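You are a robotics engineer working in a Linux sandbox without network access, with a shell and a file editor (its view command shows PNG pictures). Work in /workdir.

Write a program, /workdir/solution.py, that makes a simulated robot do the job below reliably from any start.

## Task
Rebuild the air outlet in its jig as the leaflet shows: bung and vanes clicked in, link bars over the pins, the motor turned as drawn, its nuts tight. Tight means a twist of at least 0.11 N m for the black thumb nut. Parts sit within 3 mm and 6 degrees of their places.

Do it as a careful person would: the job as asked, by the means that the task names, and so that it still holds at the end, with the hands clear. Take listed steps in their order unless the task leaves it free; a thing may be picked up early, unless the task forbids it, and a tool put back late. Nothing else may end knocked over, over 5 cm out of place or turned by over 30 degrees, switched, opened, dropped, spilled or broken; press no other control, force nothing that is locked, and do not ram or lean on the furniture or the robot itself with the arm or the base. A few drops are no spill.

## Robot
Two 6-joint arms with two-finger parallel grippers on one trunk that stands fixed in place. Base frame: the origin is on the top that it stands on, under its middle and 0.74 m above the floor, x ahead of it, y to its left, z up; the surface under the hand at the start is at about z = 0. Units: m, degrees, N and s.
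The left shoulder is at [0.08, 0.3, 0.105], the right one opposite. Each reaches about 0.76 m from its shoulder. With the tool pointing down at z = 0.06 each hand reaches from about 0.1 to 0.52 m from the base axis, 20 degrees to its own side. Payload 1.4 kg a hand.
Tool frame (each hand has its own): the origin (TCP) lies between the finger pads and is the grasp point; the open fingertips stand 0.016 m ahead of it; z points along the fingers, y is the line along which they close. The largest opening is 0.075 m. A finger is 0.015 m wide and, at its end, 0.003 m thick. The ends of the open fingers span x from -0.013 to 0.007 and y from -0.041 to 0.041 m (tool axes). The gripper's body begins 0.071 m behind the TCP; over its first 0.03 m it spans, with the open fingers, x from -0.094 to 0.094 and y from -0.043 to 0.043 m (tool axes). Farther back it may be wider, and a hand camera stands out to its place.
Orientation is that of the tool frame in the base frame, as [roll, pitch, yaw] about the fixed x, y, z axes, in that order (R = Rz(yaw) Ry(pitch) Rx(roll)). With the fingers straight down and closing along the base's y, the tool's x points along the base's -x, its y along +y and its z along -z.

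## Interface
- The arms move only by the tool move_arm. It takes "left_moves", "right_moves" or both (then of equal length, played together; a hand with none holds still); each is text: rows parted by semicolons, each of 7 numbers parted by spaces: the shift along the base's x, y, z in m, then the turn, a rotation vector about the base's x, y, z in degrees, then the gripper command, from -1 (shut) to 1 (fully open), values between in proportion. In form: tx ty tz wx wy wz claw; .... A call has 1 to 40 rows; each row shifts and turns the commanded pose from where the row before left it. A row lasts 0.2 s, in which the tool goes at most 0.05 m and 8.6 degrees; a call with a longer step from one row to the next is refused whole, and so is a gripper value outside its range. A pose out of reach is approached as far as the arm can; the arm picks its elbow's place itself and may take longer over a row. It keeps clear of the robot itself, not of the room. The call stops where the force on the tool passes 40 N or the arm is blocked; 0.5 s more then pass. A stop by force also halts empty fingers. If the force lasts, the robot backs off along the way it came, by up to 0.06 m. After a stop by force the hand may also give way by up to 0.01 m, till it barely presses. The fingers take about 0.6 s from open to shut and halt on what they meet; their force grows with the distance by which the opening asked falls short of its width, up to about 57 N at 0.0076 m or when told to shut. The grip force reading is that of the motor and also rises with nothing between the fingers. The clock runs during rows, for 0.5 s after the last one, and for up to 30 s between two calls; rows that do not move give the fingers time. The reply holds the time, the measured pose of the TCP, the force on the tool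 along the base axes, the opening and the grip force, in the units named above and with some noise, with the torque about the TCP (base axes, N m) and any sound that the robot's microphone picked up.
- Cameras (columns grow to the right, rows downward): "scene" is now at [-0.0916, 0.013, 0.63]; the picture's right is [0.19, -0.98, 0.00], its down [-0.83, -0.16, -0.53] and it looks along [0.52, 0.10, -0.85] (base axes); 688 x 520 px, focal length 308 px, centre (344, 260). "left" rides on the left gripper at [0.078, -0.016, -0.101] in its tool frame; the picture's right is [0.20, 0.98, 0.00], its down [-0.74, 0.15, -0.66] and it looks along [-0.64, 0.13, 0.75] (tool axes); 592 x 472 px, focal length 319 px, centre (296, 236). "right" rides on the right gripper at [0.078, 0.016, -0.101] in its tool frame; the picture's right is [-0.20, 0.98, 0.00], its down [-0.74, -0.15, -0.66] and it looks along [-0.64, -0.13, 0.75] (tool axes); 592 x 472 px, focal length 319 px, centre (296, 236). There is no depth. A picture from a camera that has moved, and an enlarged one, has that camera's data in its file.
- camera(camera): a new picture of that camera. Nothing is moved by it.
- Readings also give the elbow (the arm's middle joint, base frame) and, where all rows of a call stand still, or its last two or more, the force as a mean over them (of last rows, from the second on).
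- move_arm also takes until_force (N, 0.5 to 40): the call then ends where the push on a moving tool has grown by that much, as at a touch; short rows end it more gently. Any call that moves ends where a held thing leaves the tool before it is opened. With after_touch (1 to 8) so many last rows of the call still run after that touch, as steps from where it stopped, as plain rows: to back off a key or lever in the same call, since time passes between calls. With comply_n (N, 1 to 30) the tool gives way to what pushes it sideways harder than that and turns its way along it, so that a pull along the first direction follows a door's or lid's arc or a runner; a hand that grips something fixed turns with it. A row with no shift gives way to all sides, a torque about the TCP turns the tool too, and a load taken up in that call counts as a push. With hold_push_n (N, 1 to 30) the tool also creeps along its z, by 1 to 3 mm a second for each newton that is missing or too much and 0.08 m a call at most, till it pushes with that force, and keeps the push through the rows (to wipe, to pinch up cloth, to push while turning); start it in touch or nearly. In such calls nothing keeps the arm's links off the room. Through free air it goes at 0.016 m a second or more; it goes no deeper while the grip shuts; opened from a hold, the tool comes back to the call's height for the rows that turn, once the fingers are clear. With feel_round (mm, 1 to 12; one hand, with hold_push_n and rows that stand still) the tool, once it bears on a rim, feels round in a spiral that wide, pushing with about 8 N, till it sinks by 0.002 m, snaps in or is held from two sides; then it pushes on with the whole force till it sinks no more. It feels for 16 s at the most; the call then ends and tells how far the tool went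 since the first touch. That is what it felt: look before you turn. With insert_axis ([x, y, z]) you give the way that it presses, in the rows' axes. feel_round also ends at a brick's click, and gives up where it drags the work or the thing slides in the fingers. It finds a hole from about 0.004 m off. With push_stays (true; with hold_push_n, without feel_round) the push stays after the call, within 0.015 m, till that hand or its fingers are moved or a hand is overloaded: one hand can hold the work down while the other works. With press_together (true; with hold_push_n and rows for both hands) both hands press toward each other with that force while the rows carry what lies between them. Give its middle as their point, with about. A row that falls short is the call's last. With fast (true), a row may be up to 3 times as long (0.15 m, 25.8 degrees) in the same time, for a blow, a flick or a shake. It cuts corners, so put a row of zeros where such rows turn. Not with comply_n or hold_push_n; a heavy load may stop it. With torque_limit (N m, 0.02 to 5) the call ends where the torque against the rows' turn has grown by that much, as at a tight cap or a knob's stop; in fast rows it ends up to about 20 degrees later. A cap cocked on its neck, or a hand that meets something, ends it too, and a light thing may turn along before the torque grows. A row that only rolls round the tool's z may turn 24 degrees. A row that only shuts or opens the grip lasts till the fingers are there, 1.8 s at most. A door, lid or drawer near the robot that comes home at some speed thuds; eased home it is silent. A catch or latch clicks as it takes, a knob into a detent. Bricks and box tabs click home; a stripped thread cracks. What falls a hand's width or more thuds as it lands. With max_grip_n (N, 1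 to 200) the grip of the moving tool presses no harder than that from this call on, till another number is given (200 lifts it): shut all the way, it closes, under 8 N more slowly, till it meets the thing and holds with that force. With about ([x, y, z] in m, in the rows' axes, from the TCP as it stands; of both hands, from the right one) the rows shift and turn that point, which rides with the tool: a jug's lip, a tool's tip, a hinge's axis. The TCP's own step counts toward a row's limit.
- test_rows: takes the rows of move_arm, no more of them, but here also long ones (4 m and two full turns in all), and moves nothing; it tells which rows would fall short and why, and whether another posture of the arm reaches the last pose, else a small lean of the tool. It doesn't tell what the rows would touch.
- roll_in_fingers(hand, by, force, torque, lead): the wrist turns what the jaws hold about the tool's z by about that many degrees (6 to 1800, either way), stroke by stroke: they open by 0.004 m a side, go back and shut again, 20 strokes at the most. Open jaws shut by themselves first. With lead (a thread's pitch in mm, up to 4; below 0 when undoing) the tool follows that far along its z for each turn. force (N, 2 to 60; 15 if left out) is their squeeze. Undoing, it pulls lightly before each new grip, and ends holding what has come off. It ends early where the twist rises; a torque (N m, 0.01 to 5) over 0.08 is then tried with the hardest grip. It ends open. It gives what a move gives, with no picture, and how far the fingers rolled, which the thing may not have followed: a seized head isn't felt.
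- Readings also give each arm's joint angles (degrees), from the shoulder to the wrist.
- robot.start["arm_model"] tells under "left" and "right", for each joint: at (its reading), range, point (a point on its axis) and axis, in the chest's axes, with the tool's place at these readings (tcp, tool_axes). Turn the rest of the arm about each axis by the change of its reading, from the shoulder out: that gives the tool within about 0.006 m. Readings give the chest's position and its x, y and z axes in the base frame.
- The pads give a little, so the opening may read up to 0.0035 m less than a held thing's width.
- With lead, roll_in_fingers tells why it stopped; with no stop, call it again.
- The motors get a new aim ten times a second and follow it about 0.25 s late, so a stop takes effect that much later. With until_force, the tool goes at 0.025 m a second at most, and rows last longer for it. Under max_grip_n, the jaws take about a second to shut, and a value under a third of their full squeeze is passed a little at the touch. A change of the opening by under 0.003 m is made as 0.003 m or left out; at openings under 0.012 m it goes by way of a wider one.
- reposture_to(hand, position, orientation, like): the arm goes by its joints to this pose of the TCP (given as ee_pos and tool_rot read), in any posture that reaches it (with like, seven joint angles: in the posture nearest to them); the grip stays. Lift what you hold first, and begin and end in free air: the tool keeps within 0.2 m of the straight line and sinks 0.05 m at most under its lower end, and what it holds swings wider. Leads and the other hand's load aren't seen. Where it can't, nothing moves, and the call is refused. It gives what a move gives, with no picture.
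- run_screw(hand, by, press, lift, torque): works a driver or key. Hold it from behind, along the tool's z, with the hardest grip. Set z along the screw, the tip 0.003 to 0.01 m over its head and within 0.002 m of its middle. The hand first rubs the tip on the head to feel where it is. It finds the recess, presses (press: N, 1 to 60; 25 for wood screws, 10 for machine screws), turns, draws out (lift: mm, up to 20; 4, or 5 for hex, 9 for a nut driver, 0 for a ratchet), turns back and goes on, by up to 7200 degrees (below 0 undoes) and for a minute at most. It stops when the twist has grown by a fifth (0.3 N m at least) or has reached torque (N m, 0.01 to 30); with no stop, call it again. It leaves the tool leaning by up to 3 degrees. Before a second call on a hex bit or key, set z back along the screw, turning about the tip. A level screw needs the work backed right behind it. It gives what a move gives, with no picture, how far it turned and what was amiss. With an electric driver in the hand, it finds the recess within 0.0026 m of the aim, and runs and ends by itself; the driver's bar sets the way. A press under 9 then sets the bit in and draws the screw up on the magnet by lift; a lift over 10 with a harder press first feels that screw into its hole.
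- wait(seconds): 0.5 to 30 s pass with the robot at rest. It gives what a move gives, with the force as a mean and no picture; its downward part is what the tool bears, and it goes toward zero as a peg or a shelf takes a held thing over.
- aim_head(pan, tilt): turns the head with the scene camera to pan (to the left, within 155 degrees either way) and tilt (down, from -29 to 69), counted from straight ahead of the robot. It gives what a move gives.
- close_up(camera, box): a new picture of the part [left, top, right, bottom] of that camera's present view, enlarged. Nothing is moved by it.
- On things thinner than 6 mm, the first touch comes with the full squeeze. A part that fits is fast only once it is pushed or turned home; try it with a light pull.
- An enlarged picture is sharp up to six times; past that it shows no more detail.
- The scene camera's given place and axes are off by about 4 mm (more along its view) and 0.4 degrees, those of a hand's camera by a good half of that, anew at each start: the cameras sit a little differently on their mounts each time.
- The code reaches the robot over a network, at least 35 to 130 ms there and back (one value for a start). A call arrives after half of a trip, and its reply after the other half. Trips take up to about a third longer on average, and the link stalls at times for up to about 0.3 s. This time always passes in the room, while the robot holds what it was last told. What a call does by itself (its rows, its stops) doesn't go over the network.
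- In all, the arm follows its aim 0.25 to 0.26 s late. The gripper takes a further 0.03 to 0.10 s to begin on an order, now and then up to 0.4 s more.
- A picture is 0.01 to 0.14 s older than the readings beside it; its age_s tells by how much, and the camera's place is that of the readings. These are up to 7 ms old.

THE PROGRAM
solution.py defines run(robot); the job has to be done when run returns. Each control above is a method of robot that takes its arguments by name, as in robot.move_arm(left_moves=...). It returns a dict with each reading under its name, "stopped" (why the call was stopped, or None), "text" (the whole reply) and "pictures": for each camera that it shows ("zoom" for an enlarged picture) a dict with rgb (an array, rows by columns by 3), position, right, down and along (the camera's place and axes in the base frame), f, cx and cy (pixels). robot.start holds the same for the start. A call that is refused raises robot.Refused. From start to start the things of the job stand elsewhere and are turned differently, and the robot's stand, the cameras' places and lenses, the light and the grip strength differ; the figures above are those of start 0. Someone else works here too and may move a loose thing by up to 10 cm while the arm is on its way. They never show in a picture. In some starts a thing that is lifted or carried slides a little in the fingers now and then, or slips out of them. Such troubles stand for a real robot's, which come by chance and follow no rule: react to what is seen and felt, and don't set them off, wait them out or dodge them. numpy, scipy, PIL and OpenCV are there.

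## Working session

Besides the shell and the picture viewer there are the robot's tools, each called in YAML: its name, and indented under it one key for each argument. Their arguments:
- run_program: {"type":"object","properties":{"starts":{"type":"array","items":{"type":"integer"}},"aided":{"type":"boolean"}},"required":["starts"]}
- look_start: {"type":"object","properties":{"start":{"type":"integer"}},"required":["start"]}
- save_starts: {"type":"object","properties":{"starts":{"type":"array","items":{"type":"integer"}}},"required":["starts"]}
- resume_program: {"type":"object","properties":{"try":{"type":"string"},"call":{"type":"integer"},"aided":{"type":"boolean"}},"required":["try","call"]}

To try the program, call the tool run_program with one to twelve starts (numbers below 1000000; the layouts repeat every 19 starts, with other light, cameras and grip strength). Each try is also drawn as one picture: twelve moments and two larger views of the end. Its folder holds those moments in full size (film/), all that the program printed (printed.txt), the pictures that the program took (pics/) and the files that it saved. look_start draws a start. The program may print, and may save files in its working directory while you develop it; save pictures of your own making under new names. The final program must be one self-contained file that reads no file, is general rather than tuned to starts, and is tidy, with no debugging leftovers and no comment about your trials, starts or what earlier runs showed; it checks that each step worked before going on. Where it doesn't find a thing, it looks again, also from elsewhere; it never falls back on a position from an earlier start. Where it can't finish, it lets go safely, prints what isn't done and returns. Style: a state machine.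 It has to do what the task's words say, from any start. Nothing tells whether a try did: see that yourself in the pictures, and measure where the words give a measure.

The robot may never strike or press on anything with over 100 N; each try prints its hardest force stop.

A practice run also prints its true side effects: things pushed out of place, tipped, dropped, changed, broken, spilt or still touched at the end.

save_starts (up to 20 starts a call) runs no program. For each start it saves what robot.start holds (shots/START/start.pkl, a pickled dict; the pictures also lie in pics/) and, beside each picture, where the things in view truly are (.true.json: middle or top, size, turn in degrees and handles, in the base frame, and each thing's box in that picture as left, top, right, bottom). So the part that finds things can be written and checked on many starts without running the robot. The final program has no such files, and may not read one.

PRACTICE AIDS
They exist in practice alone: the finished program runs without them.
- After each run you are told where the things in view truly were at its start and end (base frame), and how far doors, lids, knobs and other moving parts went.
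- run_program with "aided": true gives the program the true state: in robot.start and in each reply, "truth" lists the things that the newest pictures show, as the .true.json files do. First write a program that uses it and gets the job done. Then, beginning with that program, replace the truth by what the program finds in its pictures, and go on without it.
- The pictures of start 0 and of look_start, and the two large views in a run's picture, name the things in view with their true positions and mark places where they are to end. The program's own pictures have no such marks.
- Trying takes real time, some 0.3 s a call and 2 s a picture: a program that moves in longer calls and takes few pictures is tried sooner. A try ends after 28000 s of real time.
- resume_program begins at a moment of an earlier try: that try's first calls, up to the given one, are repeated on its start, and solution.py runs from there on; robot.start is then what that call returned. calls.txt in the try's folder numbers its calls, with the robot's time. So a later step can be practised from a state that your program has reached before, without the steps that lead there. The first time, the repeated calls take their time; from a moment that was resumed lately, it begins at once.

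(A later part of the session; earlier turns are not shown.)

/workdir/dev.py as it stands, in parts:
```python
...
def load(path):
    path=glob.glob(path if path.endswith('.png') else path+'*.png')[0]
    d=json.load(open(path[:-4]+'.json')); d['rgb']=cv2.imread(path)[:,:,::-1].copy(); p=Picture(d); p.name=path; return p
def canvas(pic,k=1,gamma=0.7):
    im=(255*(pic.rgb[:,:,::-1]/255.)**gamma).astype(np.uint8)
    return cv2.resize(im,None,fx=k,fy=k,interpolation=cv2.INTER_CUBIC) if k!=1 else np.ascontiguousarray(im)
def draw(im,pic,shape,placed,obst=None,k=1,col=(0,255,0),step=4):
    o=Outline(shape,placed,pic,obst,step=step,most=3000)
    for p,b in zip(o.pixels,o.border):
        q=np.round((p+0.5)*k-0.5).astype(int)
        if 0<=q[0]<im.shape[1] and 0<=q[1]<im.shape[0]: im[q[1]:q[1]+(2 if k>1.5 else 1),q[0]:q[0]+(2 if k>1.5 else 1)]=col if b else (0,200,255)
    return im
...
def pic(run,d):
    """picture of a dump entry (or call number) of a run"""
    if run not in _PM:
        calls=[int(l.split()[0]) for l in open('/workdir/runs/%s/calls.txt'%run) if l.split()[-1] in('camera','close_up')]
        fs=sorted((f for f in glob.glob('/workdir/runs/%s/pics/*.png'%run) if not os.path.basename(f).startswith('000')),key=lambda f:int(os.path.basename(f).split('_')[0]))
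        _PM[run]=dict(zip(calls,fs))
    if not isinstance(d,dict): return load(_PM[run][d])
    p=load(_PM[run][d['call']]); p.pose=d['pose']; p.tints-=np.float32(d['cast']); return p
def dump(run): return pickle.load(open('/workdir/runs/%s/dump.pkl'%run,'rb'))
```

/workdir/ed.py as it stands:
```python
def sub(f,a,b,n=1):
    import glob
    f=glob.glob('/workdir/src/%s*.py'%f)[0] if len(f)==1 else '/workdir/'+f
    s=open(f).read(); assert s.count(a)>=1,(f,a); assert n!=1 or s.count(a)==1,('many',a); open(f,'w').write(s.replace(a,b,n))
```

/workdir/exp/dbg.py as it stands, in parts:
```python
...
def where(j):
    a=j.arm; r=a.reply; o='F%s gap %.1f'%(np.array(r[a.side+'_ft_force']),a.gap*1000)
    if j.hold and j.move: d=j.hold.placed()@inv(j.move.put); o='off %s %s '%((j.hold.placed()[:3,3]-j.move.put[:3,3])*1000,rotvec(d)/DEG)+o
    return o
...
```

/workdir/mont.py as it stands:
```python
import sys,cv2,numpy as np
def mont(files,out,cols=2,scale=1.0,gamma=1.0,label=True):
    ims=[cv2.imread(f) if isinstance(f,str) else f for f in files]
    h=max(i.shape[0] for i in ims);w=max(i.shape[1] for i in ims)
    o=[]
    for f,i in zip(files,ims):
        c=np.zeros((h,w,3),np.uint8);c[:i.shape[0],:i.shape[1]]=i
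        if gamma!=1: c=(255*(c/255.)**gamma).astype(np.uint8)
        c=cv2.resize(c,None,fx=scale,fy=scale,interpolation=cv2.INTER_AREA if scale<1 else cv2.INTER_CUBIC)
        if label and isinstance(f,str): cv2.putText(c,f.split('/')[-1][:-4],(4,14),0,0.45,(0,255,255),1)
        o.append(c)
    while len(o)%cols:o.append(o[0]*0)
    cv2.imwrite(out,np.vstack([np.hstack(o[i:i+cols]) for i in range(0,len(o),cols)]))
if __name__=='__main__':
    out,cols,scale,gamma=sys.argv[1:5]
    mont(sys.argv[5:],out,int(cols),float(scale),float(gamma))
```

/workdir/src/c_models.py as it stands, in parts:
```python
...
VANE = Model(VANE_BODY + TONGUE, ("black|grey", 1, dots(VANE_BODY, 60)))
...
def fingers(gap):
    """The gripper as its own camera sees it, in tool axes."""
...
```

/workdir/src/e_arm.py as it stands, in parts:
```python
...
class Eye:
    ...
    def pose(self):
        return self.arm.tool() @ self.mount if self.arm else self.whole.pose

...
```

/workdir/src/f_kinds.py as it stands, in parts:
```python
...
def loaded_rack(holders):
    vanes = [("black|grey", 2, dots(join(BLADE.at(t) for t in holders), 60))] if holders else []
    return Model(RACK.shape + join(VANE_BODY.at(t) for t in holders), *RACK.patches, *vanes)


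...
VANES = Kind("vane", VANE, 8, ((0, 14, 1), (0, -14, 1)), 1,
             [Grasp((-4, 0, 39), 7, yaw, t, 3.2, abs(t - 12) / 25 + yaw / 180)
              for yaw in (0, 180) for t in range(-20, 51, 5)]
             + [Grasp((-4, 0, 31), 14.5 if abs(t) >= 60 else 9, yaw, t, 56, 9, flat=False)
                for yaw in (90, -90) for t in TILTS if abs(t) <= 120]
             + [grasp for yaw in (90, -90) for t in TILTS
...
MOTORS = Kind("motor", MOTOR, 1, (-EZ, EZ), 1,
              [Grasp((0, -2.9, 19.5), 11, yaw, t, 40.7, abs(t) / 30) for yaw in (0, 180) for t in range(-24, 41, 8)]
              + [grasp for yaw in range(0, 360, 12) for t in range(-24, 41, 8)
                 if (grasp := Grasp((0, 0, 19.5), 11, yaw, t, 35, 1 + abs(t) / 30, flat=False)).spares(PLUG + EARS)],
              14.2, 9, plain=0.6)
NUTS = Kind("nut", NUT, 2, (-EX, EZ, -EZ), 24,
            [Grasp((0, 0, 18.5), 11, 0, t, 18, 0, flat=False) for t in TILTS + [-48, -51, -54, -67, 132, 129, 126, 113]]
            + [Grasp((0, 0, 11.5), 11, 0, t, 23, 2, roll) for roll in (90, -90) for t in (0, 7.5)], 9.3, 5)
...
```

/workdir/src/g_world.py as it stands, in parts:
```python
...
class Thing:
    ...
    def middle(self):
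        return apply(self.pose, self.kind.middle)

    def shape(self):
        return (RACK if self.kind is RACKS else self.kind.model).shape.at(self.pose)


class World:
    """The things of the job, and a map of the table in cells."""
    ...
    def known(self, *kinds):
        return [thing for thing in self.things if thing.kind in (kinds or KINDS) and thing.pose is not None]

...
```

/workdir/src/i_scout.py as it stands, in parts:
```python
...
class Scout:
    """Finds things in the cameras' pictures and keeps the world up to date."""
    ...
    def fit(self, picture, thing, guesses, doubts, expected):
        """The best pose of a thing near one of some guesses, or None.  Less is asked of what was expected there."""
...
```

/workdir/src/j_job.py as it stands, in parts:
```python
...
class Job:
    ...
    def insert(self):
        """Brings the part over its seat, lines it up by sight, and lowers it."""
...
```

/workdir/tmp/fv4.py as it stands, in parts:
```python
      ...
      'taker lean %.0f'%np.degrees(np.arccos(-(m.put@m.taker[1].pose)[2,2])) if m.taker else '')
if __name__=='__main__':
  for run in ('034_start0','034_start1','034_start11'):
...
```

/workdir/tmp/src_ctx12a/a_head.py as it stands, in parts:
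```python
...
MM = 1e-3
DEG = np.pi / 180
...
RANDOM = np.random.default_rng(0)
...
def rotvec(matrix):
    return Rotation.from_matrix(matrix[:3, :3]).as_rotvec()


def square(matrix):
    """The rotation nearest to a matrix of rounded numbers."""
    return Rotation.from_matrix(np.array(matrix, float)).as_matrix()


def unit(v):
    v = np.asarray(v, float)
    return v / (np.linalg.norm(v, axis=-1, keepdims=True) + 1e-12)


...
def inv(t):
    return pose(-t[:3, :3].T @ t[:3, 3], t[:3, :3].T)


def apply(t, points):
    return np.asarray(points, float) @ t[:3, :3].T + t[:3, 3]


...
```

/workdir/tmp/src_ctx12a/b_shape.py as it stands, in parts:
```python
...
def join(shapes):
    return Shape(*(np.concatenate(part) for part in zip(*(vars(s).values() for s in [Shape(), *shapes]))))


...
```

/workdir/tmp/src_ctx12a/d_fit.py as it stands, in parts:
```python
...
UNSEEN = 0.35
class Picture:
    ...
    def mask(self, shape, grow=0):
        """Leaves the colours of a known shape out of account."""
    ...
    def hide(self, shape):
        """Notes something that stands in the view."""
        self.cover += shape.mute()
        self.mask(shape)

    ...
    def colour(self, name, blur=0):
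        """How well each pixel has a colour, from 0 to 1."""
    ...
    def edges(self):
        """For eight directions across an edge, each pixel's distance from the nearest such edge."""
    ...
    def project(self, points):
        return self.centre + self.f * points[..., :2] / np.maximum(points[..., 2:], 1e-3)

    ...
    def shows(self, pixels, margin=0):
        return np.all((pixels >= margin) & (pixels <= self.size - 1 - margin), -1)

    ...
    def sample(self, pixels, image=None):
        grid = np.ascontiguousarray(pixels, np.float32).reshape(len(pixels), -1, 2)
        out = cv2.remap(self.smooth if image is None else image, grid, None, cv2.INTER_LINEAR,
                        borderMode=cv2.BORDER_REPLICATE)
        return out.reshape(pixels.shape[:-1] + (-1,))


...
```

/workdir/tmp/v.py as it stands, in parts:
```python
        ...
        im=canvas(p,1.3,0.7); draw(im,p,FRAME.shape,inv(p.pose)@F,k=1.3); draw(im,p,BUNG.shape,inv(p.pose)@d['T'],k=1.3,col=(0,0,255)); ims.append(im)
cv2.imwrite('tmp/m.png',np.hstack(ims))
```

```bash
cd /workdir; cat src/b_shape.py | sed -n 1,187p; grep -n "^def \|^[A-Z]" src/a_head.py
```

```text
# --------------------------------------------------------------------------- shapes

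class Shape:
    """Edges to look for in a picture, triangles that hide them, and solids to keep clear of.

    Each edge has two ends, the normals of its two faces, and a shade: 0 on a body,
    1 round a patch on a face, 2 round a hole, which is known to be darker.
    Each solid is a box: its pose, then its half sizes and the radius of its upright edges.
    """

    def __init__(self, ends=(), normals=(), shade=(), triangles=(), solids=()):
        self.ends = np.reshape(ends, (-1, 2, 3))
        self.normals = np.reshape(normals, (-1, 2, 3))
        self.shade = np.reshape(shade, -1)
        self.triangles = np.reshape(triangles, (-1, 3, 3))
        self.solids = np.reshape(solids, (-1, 4, 5))

    def __add__(self, other):
        return join([self, other])

    def at(self, t):
        return Shape(apply(t, self.ends), self.normals @ t[:3, :3].T, self.shade, apply(t, self.triangles),
                     np.concatenate([t @ self.solids[..., :4], self.solids[..., 4:]], 2))

    def mute(self):
        """The same body as a mere obstacle."""
        return Shape(triangles=self.triangles, solids=self.solids)

    def lines(self):
        return Shape(self.ends, self.normals, self.shade)

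    def only(self, test):
        """Keeps the edges whose middle (x, y, z in mm) passes the test."""
        keep = test(*(self.ends.mean(1) / MM).T)
        return Shape(self.ends[keep], self.normals[keep], self.shade[keep], self.triangles, self.solids)

    def distance(self, points, radii=0.0, most=0.03):
        """How far balls keep from the solids; any distance beyond the most counts as that."""
        flat = points.reshape(-1, 3)
        radii = np.broadcast_to(radii, points.shape[:-1]).ravel()
        low, high = (flat.T + k * (radii + most) for k in (-1, 1))
        out = np.full(len(flat), most)
        for solid in self.solids:
            axes, middle, half, round_ = solid[:3, :3], solid[:3, 3], solid[:3, 4], solid[3, 4]
            near = np.flatnonzero(low[2] < middle[2] + np.abs(axes[2]) @ half)
            for k, extent in enumerate(np.abs(axes[:2]) @ half):
                near = near[(low[k, near] < middle[k] + extent) & (high[k, near] > middle[k] - extent)]
            x, y, z = (np.abs((flat[near] - middle) @ axes) - half + (round_, round_, 0)).T
            out[near] = np.minimum(out[near], beyond(beyond(x, y) - round_, z) - radii[near])
        return out.reshape(points.shape[:-1])


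def beyond(a, b):
    """Signed distance from a square corner, given those from its two sides."""
    return np.hypot(np.maximum(a, 0), np.maximum(b, 0)) + np.minimum(np.maximum(a, b), 0)


def join(shapes):
    return Shape(*(np.concatenate(part) for part in zip(*(vars(s).values() for s in [Shape(), *shapes]))))


def solid(low, high, round_=0.0):
    """A box to keep clear of, between two corners (m)."""
    return Shape(solids=np.c_[pose(np.add(low, high) / 2), np.r_[np.subtract(high, low) / 2, round_]])


def cover(outline):
    """Splits a simple counter-clockwise polygon into triangles of indices."""
    def area(a, b, c):
        return (b[0] - a[0]) * (c[1] - a[1]) - (b[1] - a[1]) * (c[0] - a[0])

    left, out = list(range(len(outline))), []
    while len(left) > 2:
        for k in range(len(left)):
            ear = [left[k - 2], left[k - 1], left[k]]
            a, b, c = outline[ear]
            if area(a, b, c) >= 0 and not any(
                    min(area(a, b, p), area(b, c, p), area(c, a, p)) > 0
                    for p in outline[[i for i in left if i not in ear]]):
                break
        out.append(ear)
        left.remove(ear[1])
    return out


def loft(rings, round_=0.0):
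    """Closed body through counter-clockwise rings of points (mm), from the bottom up."""
    rings = np.array(rings, float) * MM
    ahead = np.roll(rings, -1, 1)
    side = unit(np.cross(ahead[1:] - rings[:-1], rings[1:] - ahead[:-1]))
    lids = np.broadcast_to(EZ, (1,) + rings.shape[1:])
    faces = np.concatenate([-lids, side, lids])
    ends = [np.stack([rings, ahead], 2), np.stack([rings[:-1], rings[1:]], 2)]
    normals = [np.stack([faces[:-1], faces[1:]], 2), np.stack([np.roll(side, 1, 1), side], 2)]
    ends, normals = (np.concatenate([a.reshape(-1, 2, 3) for a in x]) for x in (ends, normals))
    walls = [np.stack([rings[:-1], ahead[:-1], ahead[1:]], 2),
             np.stack([rings[:-1], ahead[1:], rings[1:]], 2)]
    lid = np.array(cover(rings[0, :, :2]))
    triangles = [w.reshape(-1, 3, 3) for w in walls] + [rings[-1][lid], rings[0][lid[:, ::-1]]]
    return Shape(ends, normals, np.zeros(len(ends)), np.concatenate(triangles),
                 solid(rings.min((0, 1)), rings.max((0, 1)), round_ * MM).solids)


def level(outline, z):
    return np.c_[outline, np.full(len(outline), z)]


def circle(radius, x=0.0, y=0.0, n=24):
    a = (np.arange(n) + 0.5) * 2 * np.pi / n
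    radius *= 2 / (1 + np.cos(np.pi / n))
    return np.c_[x + radius * np.cos(a), y + radius * np.sin(a)]


def rectangle(x0, x1, y0, y1):
    return np.array([(x0, y0), (x1, y0), (x1, y1), (x0, y1)], float)


def rounded(half_x, half_y, radius, x=0.0, y=0.0):
    a = (np.arange(4)[:, None] + np.linspace(0, 1, 4)) * np.pi / 2
    corner = np.array([(1, 1), (-1, 1), (-1, -1), (1, -1)]) * (half_x - radius, half_y - radius)
    return (corner[:, None] + radius * np.stack([np.cos(a), np.sin(a)], 2)).reshape(-1, 2) + (x, y)


def prism(outline, z0, z1):
    return loft([level(outline, z0), level(outline, z1)])


def box(x0, x1, y0, y1, z0, z1):
    return prism(rectangle(x0, x1, y0, y1), z0, z1)


def lathe(profile, x=0.0, y=0.0, n=24):
    """Round body of (radius, z) pairs."""
    return loft([level(circle(r, x, y, n), z) for r, z in profile], max(profile)[0])


def hole(outline, z, dark=True):
    """Rim of a hole, or of a patch that need not be dark, in a level face."""
    ring = level(outline, z) * MM
    ahead = np.roll(ring, -1, 0)
    wall = unit(np.cross(EZ, ahead - ring))
    return Shape(np.stack([ring, ahead], 1), np.stack([np.tile(EZ, (len(ring), 1)), wall], 1),
                 np.full(len(ring), 1 + dark))


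def hull(points):
    """Convex obstacle round some points (mm)."""
    points = np.array(points, float) * MM
    h = ConvexHull(points)
    t = points[h.simplices]
    flip = np.sum(np.cross(t[:, 1] - t[:, 0], t[:, 2] - t[:, 0]) * h.equations[:, :3], 1) < 0
    t[flip] = t[flip, ::-1]
    return Shape(triangles=t)


def dots(shape, n=40):
    """Points spread over a shape's faces, with their normals."""
    a, b, c = shape.triangles.transpose(1, 0, 2)
    normal = np.cross(b - a, c - a)
    area = np.cumsum(np.linalg.norm(normal, axis=1))
    k = np.searchsorted(area, (np.arange(n) + 0.5) / n * area[-1])
    u, v = (np.arange(n)[:, None] * (0.7549, 0.5698) % 1).T[..., None]
    u, v = np.where(u + v > 1, 1 - u, u), np.where(u + v > 1, 1 - v, v)
    return a[k] + u * (b - a)[k] + v * (c - a)[k], unit(normal[k])


def spots(xs, ys, z):
    """A grid of points (mm) on a level face."""
    points = np.array([(x, y, z) for x in xs for y in ys], float) * MM
    return points, np.tile(EZ, (len(points), 1))


def rim(half_x, half_y, away=9):
    """A patch of bare table round a board."""
    x, y = half_x + away, half_y + away
    sides = spots((-x, x), (-half_y, 0, half_y), 0), spots((-half_x, 0, half_x), (-y, y), 0)
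    return "table", 1, tuple(map(np.concatenate, zip(*sides)))


class Model:
    """A shape with patches of colour: (name of the colour, weight, points and normals)."""

    def __init__(self, shape, *patches):
        self.shape, self.patches = shape, patches


3:Parts are found in the pictures by fitting the outlines of small 3-D models.  The hand
18:MM = 1e-3
19:DEG = np.pi / 180
20:EX, EY, EZ = np.eye(3)
21:OPEN = 75 * MM
22:RANDOM = np.random.default_rng(0)
27:def rot(vector):
32:def rotvec(matrix):
36:def square(matrix):
41:def unit(v):
46:def wrap(angle):
50:def pose(position=(0, 0, 0), rotation=None):
58:def shift(x=0.0, y=0.0, z=0.0):
62:def turn(axis, angle):
66:def flat_pose(x, y, z, yaw):
73:def yaw_of(t):
77:def inv(t):
81:def apply(t, points):
85:def offset(six):
90:def as_six(t):
94:def close_to(a, b, distance, angle):
99:def adjoint(t):
105:def spread(*values, of=None):
```

```bash
cd /workdir
cat > tmp/fvset.py <<'E'
"""collects close-ups of find episodes: tmp/fvset.pkl"""
import sys; sys.path.insert(0,'tmp'); sys.path.insert(0,'.')
from dev import *
import re
TRUE={'034_start0':(420,200,24),'034_start8':(428,140,24),'034_start9':(385,-54,15)}
out=[]
for run in sorted(os.path.basename(p) for a in sys.argv[1:] for p in glob.glob('runs/%s_*'%a)):
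    if not os.path.exists('runs/%s/dump.pkl'%run): print('no dump',run); continue
    D=[d for d in dump(run) if d['what']=='fit' and d['kind']=='vane']
    eps=[];cur=[]
    for d in D:
        if d['state']=='find':
            if not cur or cur[-1]['call']!=d['call'] or d['ok']: 
                if cur and cur[-1]['call']==d['call']: cur.pop()
                cur.append(d)
            if d['ok']: eps.append((cur,d['T'])); cur=[]
    if cur: eps.append((cur,None))
    for cur,T in eps:
        mid=apply(T,VANES.middle) if T is not None else np.array(TRUE.get(run,(0,0,0)))*MM
        n=0
        for d in cur:
            g=apply(d['guesses'][0],VANES.middle); e=d['pose'][:3,3]; way=unit(g-e); off=np.linalg.norm(np.cross(mid-e,way))
            out.append(dict(run=run,d=d,T=T,mid=mid,near=off<.035,off=off)); n+=off<.035
        print(run,len(cur),'near',n,mid*1000,None if T is None else T[2,:3])
pickle.dump(out,open('tmp/fvset.pkl','wb'))
E
python3 tmp/fvset.py 034; sed -n 25,112p src/a_head.py
```

```text
034_start0 30 near 10 [427.69 208.56  20.53] [ 0.69 -0.71  0.13]
034_start1 13 near 5 [435.7   17.12   7.02] [ 0.2  -0.98 -0.  ]
034_start1 1 near 1 [435.18  17.46   6.96] [ 0.2  -0.98 -0.  ]
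034_start1 1 near 1 [435.28  17.57   7.18] [ 0.2  -0.98 -0.  ]
034_start1 1 near 1 [435.29  17.56   7.23] [ 0.2  -0.98 -0.  ]
034_start10 4 near 1 [395.72 384.56  15.07] [-0.41 -0.91  0.05]
034_start10 1 near 1 [512.95 226.46   4.06] [ 0.01  1.   -0.08]
034_start10 4 near 2 [407.18 134.39   4.38] [ 0.02  1.   -0.08]
034_start10 1 near 1 [463.69  77.76   9.57] [ 0.09 -0.98 -0.2 ]
034_start10 5 near 1 [400.35 -90.99   4.46] [ 0.02  1.   -0.08]
034_start11 1 near 1 [ 380.43 -161.54    7.43] [ 0.2   0.98 -0.01]
034_start11 1 near 1 [ 446.52 -176.52    7.11] [-0.12 -0.99 -0.05]
034_start11 1 near 1 [ 446.48 -176.59    7.02] [-0.12 -0.99 -0.05]
034_start11 1 near 1 [ 446.5  -176.64    6.92] [-0.12 -0.99 -0.05]
034_start11 1 near 1 [ 446.47 -176.67    6.87] [-0.12 -0.99 -0.05]
034_start4 8 near 1 [ 314.52 -238.13   45.41] [-0.  0.  1.]
034_start6 1 near 1 [441.8    4.01   4.67] [ 0.02 -1.   -0.08]
034_start6 1 near 1 [464.94   6.7    4.45] [ 0.02  1.   -0.09]
034_start7 4 near 1 [254.04  46.36  18.78] [-0.01 -0.86 -0.51]
034_start7 1 near 1 [283.11  13.08  27.3 ] [-0.   -1.    0.02]
034_start7 3 near 1 [289.9  -48.08  52.61] [-0.08 -0.02  1.  ]
034_start8 1 near 1 [495.38 317.05   3.13] [ 0.01  1.   -0.08]
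034_start8 4 near 1 [329.91 278.48   6.13] [-0.01  1.    0.01]
034_start8 22 near 10 [428. 140.  24.] None
034_start9 29 near 4 [385. -54.  15.] None
# ---------------------------------------------------------------------------- poses

def rot(vector):
    """Rotation matrix of a rotation vector."""
    return cv2.Rodrigues(np.array(vector, float))[0]


def rotvec(matrix):
    return Rotation.from_matrix(matrix[:3, :3]).as_rotvec()


def square(matrix):
    """The rotation nearest to a matrix of rounded numbers."""
    return Rotation.from_matrix(np.array(matrix, float)).as_matrix()


def unit(v):
    v = np.asarray(v, float)
    return v / (np.linalg.norm(v, axis=-1, keepdims=True) + 1e-12)


def wrap(angle):
    return (angle + np.pi) % (2 * np.pi) - np.pi


def pose(position=(0, 0, 0), rotation=None):
    t = np.eye(4)
    t[:3, 3] = position
    if rotation is not None:
        t[:3, :3] = rotation
    return t


def shift(x=0.0, y=0.0, z=0.0):
    return pose((x, y, z))


def turn(axis, angle):
    return pose(rotation=rot(np.asarray(axis) * angle))


def flat_pose(x, y, z, yaw):
    """The pose, or poses, of a thing that is only turned about the vertical."""
    x, y, z, yaw = np.broadcast_arrays(x, y, z, yaw)
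    c, s, o = np.cos(yaw), np.sin(yaw), np.zeros(x.shape)
    return np.stack([c, -s, o, x, s, c, o, y, o, o, o + 1, z, o, o, o, o + 1], -1).reshape(x.shape + (4, 4))


def yaw_of(t):
    return np.arctan2(t[1, 0], t[0, 0])


def inv(t):
    return pose(-t[:3, :3].T @ t[:3, 3], t[:3, :3].T)


def apply(t, points):
    return np.asarray(points, float) @ t[:3, :3].T + t[:3, 3]


def offset(six):
    """Pose of a shift and a rotation vector."""
    return pose(six[:3], rot(six[3:]))


def as_six(t):
    return np.r_[t[:3, 3], rotvec(t)]


def close_to(a, b, distance, angle):
    """Whether two poses differ by less than a distance along each axis and an angle."""
    return np.all(np.abs(a[:3, 3] - b[:3, 3]) < distance) and np.linalg.norm(rotvec(inv(a) @ b)) < angle


def adjoint(t):
    """Turns a small shift and turn, given in the axes t, into the same motion in those t stands in."""
    r = t[:3, :3]
    return np.block([[r, np.cross(t[:3, 3], r.T).T], [0 * r, r]])


def spread(*values, of=None):
    """Covariance of three errors in mm and three in degrees.

    They are along and about a thing's own axes or, given its pose, the axes it stands in.
    """
    axes = np.kron(np.eye(2), np.eye(3) if of is None else of[:3, :3])
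    return axes.T @ np.diag(np.square(np.multiply(values, [MM, MM, MM, DEG, DEG, DEG]))) @ axes
```

```bash
cd /workdir; cat > tmp/fv5.py <<'E'
import sys; sys.path.insert(0,'tmp'); sys.path.insert(0,'.')
from dev import *
import time
def along(outline,n):
    ring=np.r_[outline,outline[:1]]*MM
    length=np.r_[0,np.cumsum(np.linalg.norm(np.diff(ring,axis=0),axis=1))]
    at=(np.arange(n)+.5)/n*length[-1]+np.array([[0],[.1*MM]])
    return np.stack([np.interp(at,length,ring[:,0]),0*at,np.interp(at,length,ring[:,1])],-1)
PROFILE=along(np.array([(8,-10),(8,0),(13.8,0),(13.8,3),(22,3),(24,8),(24,40),(19.7,40),(19.7,53),(16.1,53),(16.1,40),(6,40),(2,52),(-8,56),(-22,52),(-30,40),(-32,30),(-26,12),(-12,3),(-13.8,0),(-8,0),(-8,-10)]),56)-VANES.middle
def tumble(profile,picture,middle,tries=8000,wanted=4,P=(4,2.5,1.6,1,.6),WE=1.):
    origin=picture.pose[:3,3]; way=middle-origin; scale=picture.f/np.linalg.norm(way)
    turns=Rotation.from_quat(RANDOM.standard_normal((3*tries,4)))
    places=middle+np.outer((RANDOM.uniform(.003,.04,3*tries)-middle[2])/way[2],way)+RANDOM.normal(0,.008,(3*tries,3))*(1,1,0)
    for width in np.array(P)*MM:
        axes=picture.pose[:3,:3].T@turns.as_matrix(); seen=apply(inv(picture.pose),places)
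        pixels,ahead=(picture.project(p@axes.swapaxes(1,2)+seen[:,None]) for p in profile)
        out=unit(ahead-pixels)[...,::-1]*(1,-1)*np.sign(np.sum(axes[:,:,1]*seen,1))[:,None,None]*-1
        dark=picture.colour("black|grey",round(.6*width*scale)+1)
        step=picture.sample(pixels-width*scale*out,dark)[...,0]-picture.sample(pixels+width*scale*out,dark)[...,0]
        u,v=np.clip(pixels+.5,0,picture.size-1).astype(int).transpose(2,0,1)
        way_=np.round(np.arctan2(out[...,1],out[...,0])*8/np.pi).astype(int)%8
        near=1/(1+np.square(picture.edges()[way_,v,u]/(width*scale)))
        scores=np.where(picture.shows(pixels),step+WE*near,UNSEEN).mean(1)
        order,best=np.argsort(-scores)[:1500],[]; quats=turns.as_quat()
        while len(order) and len(best)<(wanted if width==P[-1]*MM else 40):
            best.append(order[0]); order=order[np.abs(quats[order]@quats[order[0]])<np.cos(12*DEG)]
        result=[(scores[k],pose(places[k],turns[k].as_matrix())) for k in best]
        best=np.resize(best,tries); noise=RANDOM.standard_normal((tries,7))*width*(np.arange(tries)>=40)[:,None]
        turns=Rotation.from_rotvec(noise[:,:3]/.02)*turns[best]
        places=places[best]+.6*noise[:,3:6]+noise[:,6:]*unit(way)*1.5
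        places-=np.outer((places[:,2]-np.clip(places[:,2],0,.05))/way[2],way)
    return result
def setup(c):
    d=c['d']; p=pic(c['run'],d); w=World(); th=w.things[-1]; th.strayed=True; th.board=None
    for name,T in d['obst']:
        t=next(t for t in w.things if t.kind.name==name and t.pose is None and t is not th); t.pose=T; t.board=None
    if d['gap']: p.hide(fingers(d['gap']).at(inv(d['mount'])))
    p.mask(join(t.shape() for t in w.known(VANES,NUTS,MOTORS)).at(inv(p.pose)),MM)
    return p,w,th
if __name__=='__main__':
    C=pickle.load(open('tmp/fvset.pkl','rb')); ims=[]
    for i,c in enumerate(C):
        if not c['near'] and i%4: continue
        p,w,th=setup(c); d=c['d']; t0=time.time()
        mid=apply(d['guesses'][0],VANES.middle)
        r=tumble(PROFILE,p,mid); t1=time.time()
        gs=[T@pose(-VANES.middle) for s,T in r]
        T=Scout(w,[]).fit(p,th,gs,(2,2,4,5,5,5),False)
        err=lambda T:'%.0fmm %s'%(np.linalg.norm(apply(T,VANES.middle)-c['mid'])*1000,'%.0fd'%(np.linalg.norm(rotvec(inv(T)@c['T']))/DEG) if c['T'] is not None else T[2,:3])
        print(i,c['run'][4:],d['call'],d['eye'],'near' if c['near'] else 'far ','old %d %.2f'%(d['ok'],d['sup']),'| %s'%np.array([s for s,_ in r]),err(gs[0]),'|','OK '+err(T) if T is not None else 'no','%.1f %.1f'%(t1-t0,time.time()-t1),flush=True)
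        if c['near'] and T is None:
            im=draw(canvas(p),p,VANE.shape,inv(p.pose)@gs[0]); cv2.putText(im,str(i),(5,25),0,.8,(0,255,255),2); ims.append(im)
    mont(ims[:20],'tmp/m.png',5,.55)
E
python3 tmp/fv5.py
```

```text
0 start0 137 left near old 0 0.31 | [0.92 0.91 0.9  0.89] 13mm 113d | no 0.9 0.8
1 start0 138 left near old 0 0.33 | [0.92 0.86 0.75 0.75] 26mm 136d | no 0.9 0.7
2 start0 139 left near old 0 0.22 | [0.97 0.94 0.94 0.92] 17mm 102d | no 0.8 0.7
4 start0 143 left far  old 0 0.24 | [0.89 0.87 0.85 0.84] 491mm 133d | no 0.8 0.7
6 start0 147 left near old 0 0.30 | [0.95 0.94 0.92 0.91] 13mm 172d | no 0.7 0.6
7 start0 148 left near old 0 0.59 | [1.15 1.14 1.12 1.08] 31mm 121d | no 0.8 0.7
8 start0 151 left far  old 0 0.13 | [0.94 0.93 0.91 0.91] 492mm 79d | no 0.8 0.7
12 start0 160 left far  old 0 0.22 | [0.58 0.52 0.52 0.51] 333mm 121d | no 0.8 0.7
16 start0 166 left far  old 0 0.15 | [1.04 0.92 0.88 0.65] 497mm 173d | no 0.8 0.8
20 start0 173 scene near old 0 0.35 | [0.82 0.74 0.74 0.69] 9mm 97d | OK 18mm 48d 0.9 0.6
21 start0 174 scene near old 0 0.43 | [0.68 0.66 0.64 0.63] 3mm 86d | no 0.9 0.6
22 start0 175 scene near old 0 0.42 | [0.76 0.75 0.72 0.7 ] 8mm 98d | OK 3mm 49d 1.1 0.7
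23 start0 178 left near old 0 0.32 | [0.67 0.66 0.64 0.64] 28mm 152d | no 1.1 0.6
24 start0 179 left far  old 0 0.56 | [0.95 0.95 0.92 0.88] 759mm 138d | no 0.7 0.6
28 start0 185 left far  old 0 0.05 | [0.99 0.96 0.9  0.8 ] 452mm 89d | no 0.8 0.6
29 start0 190 right near old 1 0.76 | [0.88 0.84 0.8  0.6 ] 13mm 8d | OK 11mm 7d 0.8 0.7
30 start1 167 left near old 0 0.38 | [0.92 0.85 0.84 0.83] 16mm 96d | no 0.8 0.6
31 start1 168 left near old 0 0.74 | [0.88 0.86 0.86 0.85] 24mm 160d | no 0.8 0.5
32 start1 169 left far  old 0 0.34 | [0.9  0.87 0.83 0.83] 474mm 39d | no 0.7 0.6
33 start1 172 left near old 0 0.41 | [0.81 0.8  0.79 0.78] 33mm 149d | no 0.9 0.6
34 start1 173 left near old 0 0.86 | [1.01 1.   0.97 0.95] 57mm 145d | no 0.8 0.6
36 start1 177 left far  old 0 0.30 | [0.61 0.59 0.58 0.55] 302mm 151d | no 0.9 0.5
40 start1 183 left far  old 0 0.09 | [1.01 0.96 0.92 0.88] 583mm 59d | no 0.8 0.7
42 start1 187 left near old 1 0.92 | [0.89 0.65 0.64 0.61] 8mm 2d | OK 0mm 0d 0.8 0.8
43 start1 189 left near old 1 0.92 | [0.91 0.8  0.6  0.59] 1mm 3d | OK 0mm 0d 0.9 0.7
44 start1 191 left near old 1 0.90 | [0.76 0.74 0.57 0.57] 8mm 86d | OK 0mm 0d 0.7 0.7
45 start1 193 left near old 1 0.91 | [0.81 0.75 0.59 0.57] 2mm 7d | OK 0mm 0d 0.7 0.7
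48 start10 90 left far  old 0 0.31 | [0.95 0.91 0.91 0.91] 324mm 73d | no 0.8 0.7
49 start10 93 left near old 1 0.96 | [1.23 0.91 0.86 0.78] 2mm 2d | OK 0mm 0d 0.8 0.8
50 start10 187 left near old 1 0.83 | [1.04 0.87 0.7  0.69] 5mm 2d | OK 1mm 0d 0.8 0.8
52 start10 259 left far  old 0 0.39 | [0.95 0.91 0.89 0.89] 568mm 33d | no 0.8 0.7
53 start10 260 left near old 0 0.30 | [0.62 0.52 0.49 0.49] 10mm 12d | no 0.7 0.6
54 start10 263 left near old 1 0.91 | [0.94 0.71 0.66 0.61] 8mm 1d | OK 0mm 0d 0.7 0.8
55 start10 368 right near old 1 0.89 | [1.02 0.79 0.74 0.67] 15mm 1d | OK 1mm 0d 0.8 0.9
56 start10 427 right far  old 0 0.53 | [0.88 0.81 0.78 0.77] 486mm 64d | no 0.8 0.6
60 start10 433 right near old 1 0.85 | [0.76 0.67 0.61 0.57] 5mm 5d | OK 0mm 0d 0.8 0.7
61 start11 214 right near old 1 0.86 | [1.07 0.91 0.75 0.71] 6mm 3d | OK 0mm 0d 0.7 0.8
62 start11 273 right near old 1 0.91 | [0.9  0.78 0.69 0.69] 9mm 2d | OK 1mm 0d 0.7 0.7
63 start11 275 right near old 1 0.90 | [0.85 0.76 0.71 0.7 ] 14mm 0d | OK 1mm 0d 0.7 0.8
64 start11 277 right near old 1 0.91 | [0.92 0.75 0.73 0.7 ] 10mm 2d | OK 1mm 0d 0.8 0.8
65 start11 279 right near old 1 0.90 | [0.75 0.74 0.73 0.71] 24mm 0d | no 0.8 0.7
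68 start4 191 right far  old 0 0.43 | [0.93 0.92 0.83 0.82] 677mm 121d | no 0.7 0.6
72 start4 199 right far  old 0 0.37 | [0.9  0.85 0.83 0.78] 101mm 173d | no 0.8 0.7
73 start4 200 right near old 1 0.95 | [0.88 0.84 0.84 0.8 ] 25mm 134d | OK 0mm 0d 0.8 0.7
74 start6 146 left near old 1 0.87 | [0.94 0.84 0.71 0.71] 13mm 7d | OK 1mm 0d 0.8 0.9
75 start6 210 right near old 1 0.79 | [1.06 0.91 0.75 0.66] 11mm 4d | OK 0mm 0d 0.7 0.9
76 start7 135 left far  old 0 0.48 | [0.94 0.93 0.86 0.84] 712mm 90d | no 0.8 0.6
79 start7 140 left near old 1 0.83 | [1.01 0.89 0.67 0.66] 0mm 9d | OK 0mm 0d 0.9 0.9
80 start7 203 left near old 1 0.90 | [0.81 0.7  0.63 0.6 ] 3mm 4d | OK 0mm 0d 1.0 0.8
83 start7 280 left near old 1 0.98 | [0.8  0.79 0.78 0.78] 33mm 167d | no 0.9 0.5
84 start8 71 left near old 1 0.82 | [0.84 0.73 0.63 0.56] 7mm 3d | OK 0mm 0d 0.7 0.8
88 start8 131 left near old 1 0.88 | [0.93 0.83 0.61 0.58] 3mm 4d | OK 0mm 0d 0.8 0.8
89 start8 186 left near old 0 0.24 | [0.73 0.72 0.71 0.71] 30mm [-0.85  0.23 -0.48] | OK 8mm [ 0.76 -0.    0.65] 0.7 0.8
90 start8 187 left near old 0 0.34 | [0.79 0.79 0.78 0.77] 27mm [-0.08 -0.08  0.99] | OK 8mm [ 0.76 -0.    0.64] 0.8 0.8
91 start8 190 left near old 0 0.44 | [0.94 0.85 0.82 0.7 ] 28mm [-0.98  0.07 -0.17] | OK 7mm [ 0.76 -0.    0.65] 0.7 0.7
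92 start8 191 left near old 0 0.24 | [0.8  0.73 0.63 0.63] 18mm [ 0.88 -0.37 -0.32] | OK 8mm [ 0.76 -0.    0.64] 0.7 0.7
93 start8 194 left near old 0 0.24 | [0.9  0.82 0.71 0.65] 7mm [0.76 0.09 0.64] | OK 8mm [ 0.76 -0.    0.65] 0.7 0.8
94 start8 195 left near old 0 0.30 | [0.86 0.85 0.7  0.64] 15mm [ 0.58  0.67 -0.46] | OK 9mm [ 0.76 -0.    0.65] 0.7 0.7
95 start8 198 left near old 0 0.32 | [0.65 0.64 0.56 0.55] 14mm [0.77 0.01 0.64] | no 0.7 0.6
96 start8 199 left near old 0 0.39 | [0.68 0.6  0.5  0.49] 14mm [ 0.74 -0.02  0.67] | no 0.7 0.7
100 start8 207 left far  old 0 0.39 | [1.03 0.95 0.94 0.94] 402mm [ 0.02  0.83 -0.55] | no 0.8 0.6
103 start8 212 left near old 0 0.51 | [0.78 0.74 0.74 0.73] 31mm [-0.2   0.87 -0.46] | no 0.8 0.6
104 start8 213 left near old 0 0.48 | [1.1  1.06 1.05 1.03] 44mm [-0.16 -0.87 -0.47] | no 0.7 0.7
108 start8 220 left far  old 0 0.32 | [0.99 0.98 0.98 0.98] 560mm [-0.19  0.84  0.5 ] | no 0.8 0.6
111 start9 165 right near old 0 0.28 | [0.74 0.68 0.66 0.65] 25mm [0.68 0.05 0.73] | no 0.8 0.6
112 start9 166 right near old 0 0.40 | [0.74 0.69 0.65 0.64] 23mm [0.64 0.06 0.76] | no 0.8 0.6
116 start9 174 right far  old 0 0.28 | [0.72 0.59 0.56 0.56] 148mm [ 0.22 -0.68  0.7 ] | no 0.8 0.6
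120 start9 180 right far  old 0 0.14 | [0.97 0.92 0.92 0.91] 400mm [-0.24 -0.5   0.83] | no 0.8 0.8
124 start9 186 right far  old 0 0.40 | [0.99 0.97 0.96 0.95] 495mm [ 0.54  0.84 -0.03] | no 0.9 0.6
128 start9 194 right far  old 0 0.54 | [0.93 0.91 0.89 0.88] 677mm [ 0.14  0.93 -0.34] | no 0.6 0.5
132 start9 199 scene far  old 0 0.09 | [0.93 0.82 0.79 0.72] 341mm [ 0.45 -0.7  -0.56] | no 0.8 0.6
134 start9 203 right near old 0 0.38 | [0.88 0.59 0.55 0.55] 50mm [-0.45  0.62 -0.64] | no 0.7 0.7
135 start9 204 right near old 0 0.38 | [0.7  0.6  0.59 0.58] 45mm [ 0.3  -0.62 -0.73] | no 0.7 0.7
136 start9 205 right far  old 0 0.21 | [0.85 0.83 0.54 0.53] 112mm [-0.42  0.72  0.55] | no 0.8 0.6
```

View /workdir/tmp/m.png

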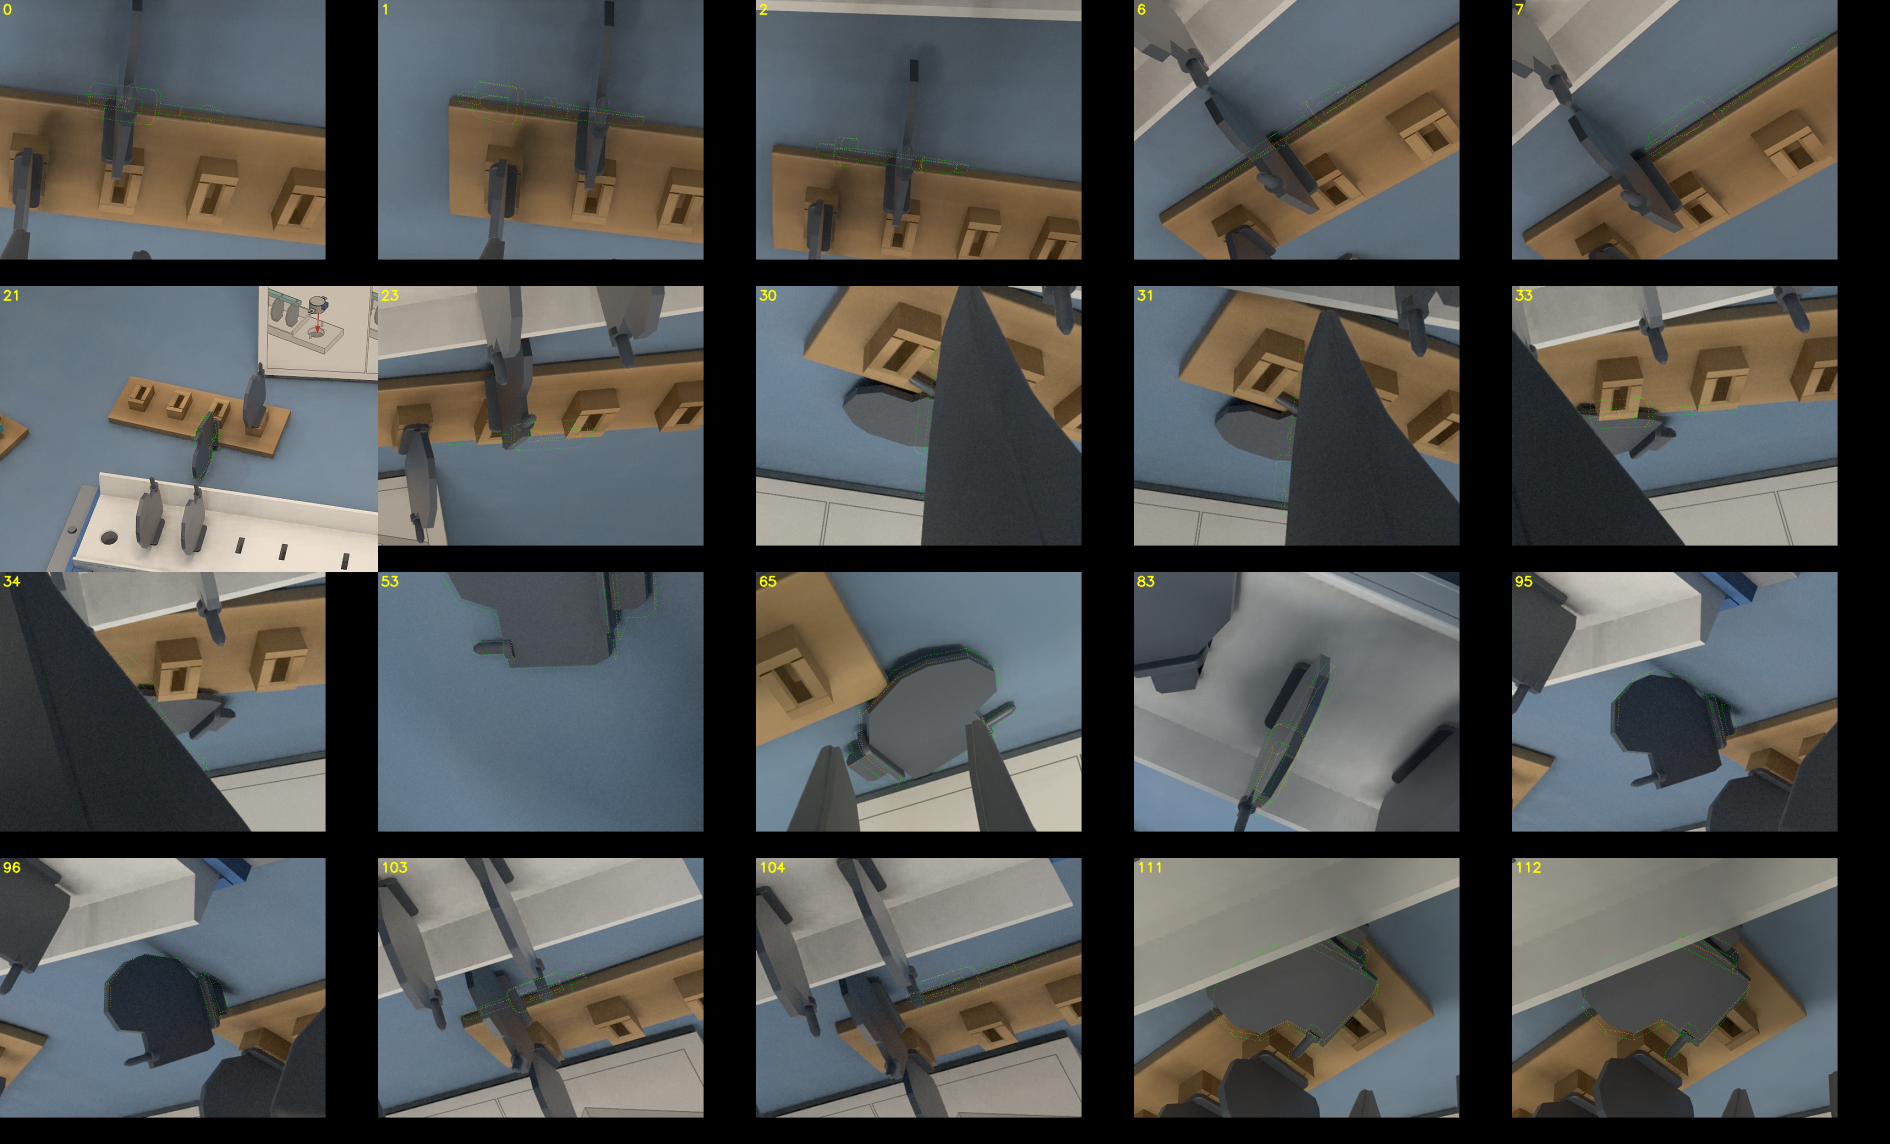

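```bash
cd /workdir; python3 - <<'E'
from ed import sub
sub('tmp/fv5.py',"        out=unit(ahead-pixels)[...,::-1]*(1,-1)*np.sign(np.sum(axes[:,:,1]*seen,1))[:,None,None]*-1","        facing=np.sum(axes[:,:,1]*unit(seen),1)\n        out=unit(ahead-pixels)[...,::-1]*(-1,1)*np.sign(facing)[:,None,None]")
sub('tmp/fv5.py',"UNSEEN).mean(1)","UNSEEN).mean(1)*np.minimum(1,.4+1.5*abs(facing))")
sub('tmp/fv5.py',"noise[:,6:]*unit(way)*1.5","noise[:,6:]*unit(way)*4")
sub('tmp/fv5.py',"(2,2,4,5,5,5)","(4,4,6,5,5,5)")
sub('tmp/fv5.py',"if not c['near'] and i%4: continue","if not c['near'] and i%8: continue")
E
python3 tmp/fv5.py | cut -c1-150
```

```text
0 start0 137 left near old 0 0.31 | [0.64 0.53 0.53 0.5 ] 34mm 128d | no 0.9 0.6
1 start0 138 left near old 0 0.33 | [0.64 0.59 0.56 0.56] 58mm 94d | no 0.8 0.6
2 start0 139 left near old 0 0.22 | [0.56 0.55 0.51 0.49] 31mm 166d | no 0.8 0.6
6 start0 147 left near old 0 0.30 | [0.53 0.52 0.51 0.5 ] 38mm 161d | no 0.7 0.7
7 start0 148 left near old 0 0.59 | [0.54 0.52 0.52 0.5 ] 29mm 177d | no 0.8 0.8
8 start0 151 left far  old 0 0.13 | [0.39 0.38 0.37 0.37] 482mm 106d | no 0.8 0.7
16 start0 166 left far  old 0 0.15 | [0.4  0.35 0.35 0.35] 539mm 66d | no 0.8 0.7
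20 start0 173 scene near old 0 0.35 | [0.7  0.69 0.63 0.6 ] 6mm 46d | OK 4mm 49d 0.7 0.6
21 start0 174 scene near old 0 0.43 | [0.64 0.62 0.61 0.53] 16mm 42d | OK 13mm 48d 0.8 0.5
22 start0 175 scene near old 0 0.42 | [0.72 0.69 0.67 0.64] 5mm 44d | OK 7mm 49d 0.7 0.5
23 start0 178 left near old 0 0.32 | [0.51 0.48 0.47 0.47] 53mm 159d | no 0.8 0.5
24 start0 179 left far  old 0 0.56 | [0.42 0.4  0.4  0.39] 799mm 161d | no 0.7 0.6
29 start0 190 right near old 1 0.76 | [0.86 0.8  0.78 0.62] 11mm 48d | OK 3mm 48d 0.8 0.7
30 start1 167 left near old 0 0.38 | [0.64 0.57 0.55 0.55] 12mm 127d | no 0.9 0.6
31 start1 168 left near old 0 0.74 | [0.62 0.62 0.56 0.53] 7mm 126d | no 0.9 0.6
32 start1 169 left far  old 0 0.34 | [0.38 0.36 0.35 0.34] 586mm 47d | no 0.8 0.6
33 start1 172 left near old 0 0.41 | [0.47 0.47 0.46 0.45] 24mm 84d | no 0.9 0.5
34 start1 173 left near old 0 0.86 | [0.41 0.4  0.39 0.39] 24mm 175d | no 0.6 0.5
40 start1 183 left far  old 0 0.09 | [0.33 0.26 0.25 0.25] 571mm 165d | no 0.7 0.7
42 start1 187 left near old 1 0.92 | [0.8  0.77 0.58 0.57] 3mm 83d | OK 0mm 0d 0.8 0.7
43 start1 189 left near old 1 0.92 | [0.85 0.78 0.61 0.59] 6mm 1d | OK 0mm 0d 0.7 0.8
44 start1 191 left near old 1 0.90 | [0.87 0.8  0.59 0.56] 3mm 2d | OK 0mm 0d 0.8 0.8
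45 start1 193 left near old 1 0.91 | [0.8  0.8  0.62 0.59] 3mm 84d | OK 0mm 0d 0.7 0.7
48 start10 90 left far  old 0 0.31 | [0.44 0.4  0.4  0.4 ] 423mm 108d | no 0.7 0.7
49 start10 93 left near old 1 0.96 | [1.14 1.01 0.94 0.73] 3mm 13d | OK 0mm 1d 0.7 0.8
50 start10 187 left near old 1 0.83 | [0.96 0.84 0.7  0.7 ] 8mm 1d | OK 0mm 0d 0.8 0.8
53 start10 260 left near old 0 0.30 | [0.68 0.66 0.65 0.57] 22mm 10d | no 0.7 0.9
54 start10 263 left near old 1 0.91 | [0.97 0.71 0.69 0.66] 7mm 2d | OK 0mm 0d 0.8 0.8
55 start10 368 right near old 1 0.89 | [1.1  0.83 0.66 0.66] 3mm 4d | OK 0mm 0d 0.8 0.9
56 start10 427 right far  old 0 0.53 | [0.41 0.41 0.4  0.4 ] 522mm 143d | no 0.8 0.6
60 start10 433 right near old 1 0.85 | [0.71 0.7  0.59 0.57] 4mm 83d | OK 0mm 0d 0.8 0.9
61 start11 214 right near old 1 0.86 | [1.07 0.92 0.75 0.68] 5mm 3d | OK 0mm 0d 0.9 0.9
62 start11 273 right near old 1 0.91 | [0.79 0.75 0.72 0.68] 8mm 11d | OK 0mm 0d 1.0 0.9
63 start11 275 right near old 1 0.90 | [0.85 0.76 0.7  0.7 ] 3mm 10d | OK 0mm 0d 0.9 1.0
64 start11 277 right near old 1 0.91 | [0.9  0.78 0.71 0.69] 10mm 2d | OK 0mm 0d 0.7 0.7
65 start11 279 right near old 1 0.90 | [0.81 0.79 0.69 0.69] 4mm 11d | OK 0mm 0d 0.8 0.9
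72 start4 199 right far  old 0 0.37 | [0.58 0.56 0.54 0.53] 126mm 145d | no 0.8 0.7
73 start4 200 right near old 1 0.95 | [0.86 0.81 0.81 0.8 ] 21mm 168d | OK 0mm 0d 0.8 0.7
74 start6 146 left near old 1 0.87 | [1.06 0.82 0.67 0.67] 1mm 1d | OK 0mm 0d 0.8 0.7
75 start6 210 right near old 1 0.79 | [1.17 0.92 0.75 0.7 ] 5mm 5d | OK 0mm 0d 0.7 0.8
79 start7 140 left near old 1 0.83 | [0.97 0.81 0.8  0.69] 0mm 12d | OK 0mm 1d 0.8 0.7
80 start7 203 left near old 1 0.90 | [0.88 0.62 0.6  0.59] 5mm 2d | OK 0mm 0d 0.8 0.9
83 start7 280 left near old 1 0.98 | [0.66 0.66 0.62 0.61] 49mm 161d | no 0.8 0.6
84 start8 71 left near old 1 0.82 | [0.73 0.7  0.58 0.53] 3mm 84d | OK 0mm 0d 0.7 0.8
88 start8 131 left near old 1 0.88 | [1.01 0.78 0.59 0.57] 3mm 3d | OK 0mm 0d 0.8 0.8
89 start8 186 left near old 0 0.24 | [0.61 0.6  0.55 0.54] 29mm [0.93 0.35 0.01] | no 0.8 0.8
90 start8 187 left near old 0 0.34 | [0.59 0.58 0.56 0.53] 28mm [0.92 0.38 0.13] | no 0.8 0.8
91 start8 190 left near old 0 0.44 | [0.75 0.75 0.62 0.61] 15mm [ 0.87 -0.35 -0.34] | OK 8mm [ 0.76 -0.    0.65] 0.8 0.7
92 start8 191 left near old 0 0.24 | [0.72 0.71 0.62 0.6 ] 23mm [ 0.76 -0.09  0.64] | OK 13mm [ 0.76 -0.02  0.65] 0.9 0.9
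93 start8 194 left near old 0 0.24 | [0.8  0.68 0.68 0.67] 14mm [0.76 0.02 0.65] | OK 8mm [ 0.76 -0.    0.65] 1.0 0.9
94 start8 195 left near old 0 0.30 | [0.87 0.79 0.69 0.61] 17mm [ 0.63  0.6  -0.48] | OK 9mm [0.76 0.   0.65] 1.0 0.8
95 start8 198 left near old 0 0.32 | [0.73 0.68 0.53 0.5 ] 7mm [0.77 0.6  0.21] | no 0.6 0.6
96 start8 199 left near old 0 0.39 | [0.82 0.67 0.52 0.51] 11mm [0.76 0.03 0.65] | no 0.7 0.6
103 start8 212 left near old 0 0.51 | [0.52 0.5  0.48 0.47] 11mm [ 0.94 -0.05 -0.34] | no 0.7 0.7
104 start8 213 left near old 0 0.48 | [0.5  0.49 0.48 0.47] 47mm [-0.4 -0.2  0.9] | no 0.7 0.7
111 start9 165 right near old 0 0.28 | [0.72 0.67 0.66 0.65] 26mm [0.63 0.02 0.78] | no 0.7 0.6
112 start9 166 right near old 0 0.40 | [0.75 0.65 0.63 0.61] 31mm [0.65 0.01 0.76] | no 0.7 0.6
120 start9 180 right far  old 0 0.14 | [0.48 0.44 0.43 0.43] 409mm [ 0.96 -0.25  0.14] | no 0.7 0.7
128 start9 194 right far  old 0 0.54 | [0.38 0.37 0.37 0.36] 690mm [0.13 0.91 0.4 ] | no 0.8 0.6
134 start9 203 right near old 0 0.38 | [0.55 0.55 0.54 0.52] 32mm [-0.84  0.22 -0.5 ] | no 0.8 0.7
135 start9 204 right near old 0 0.38 | [0.61 0.56 0.56 0.54] 53mm [0.28 0.92 0.27] | no 0.8 0.6
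136 start9 205 right far  old 0 0.21 | [0.59 0.57 0.56 0.56] 118mm [ 0.27  0.93 -0.23] | no 0.7 0.3
```

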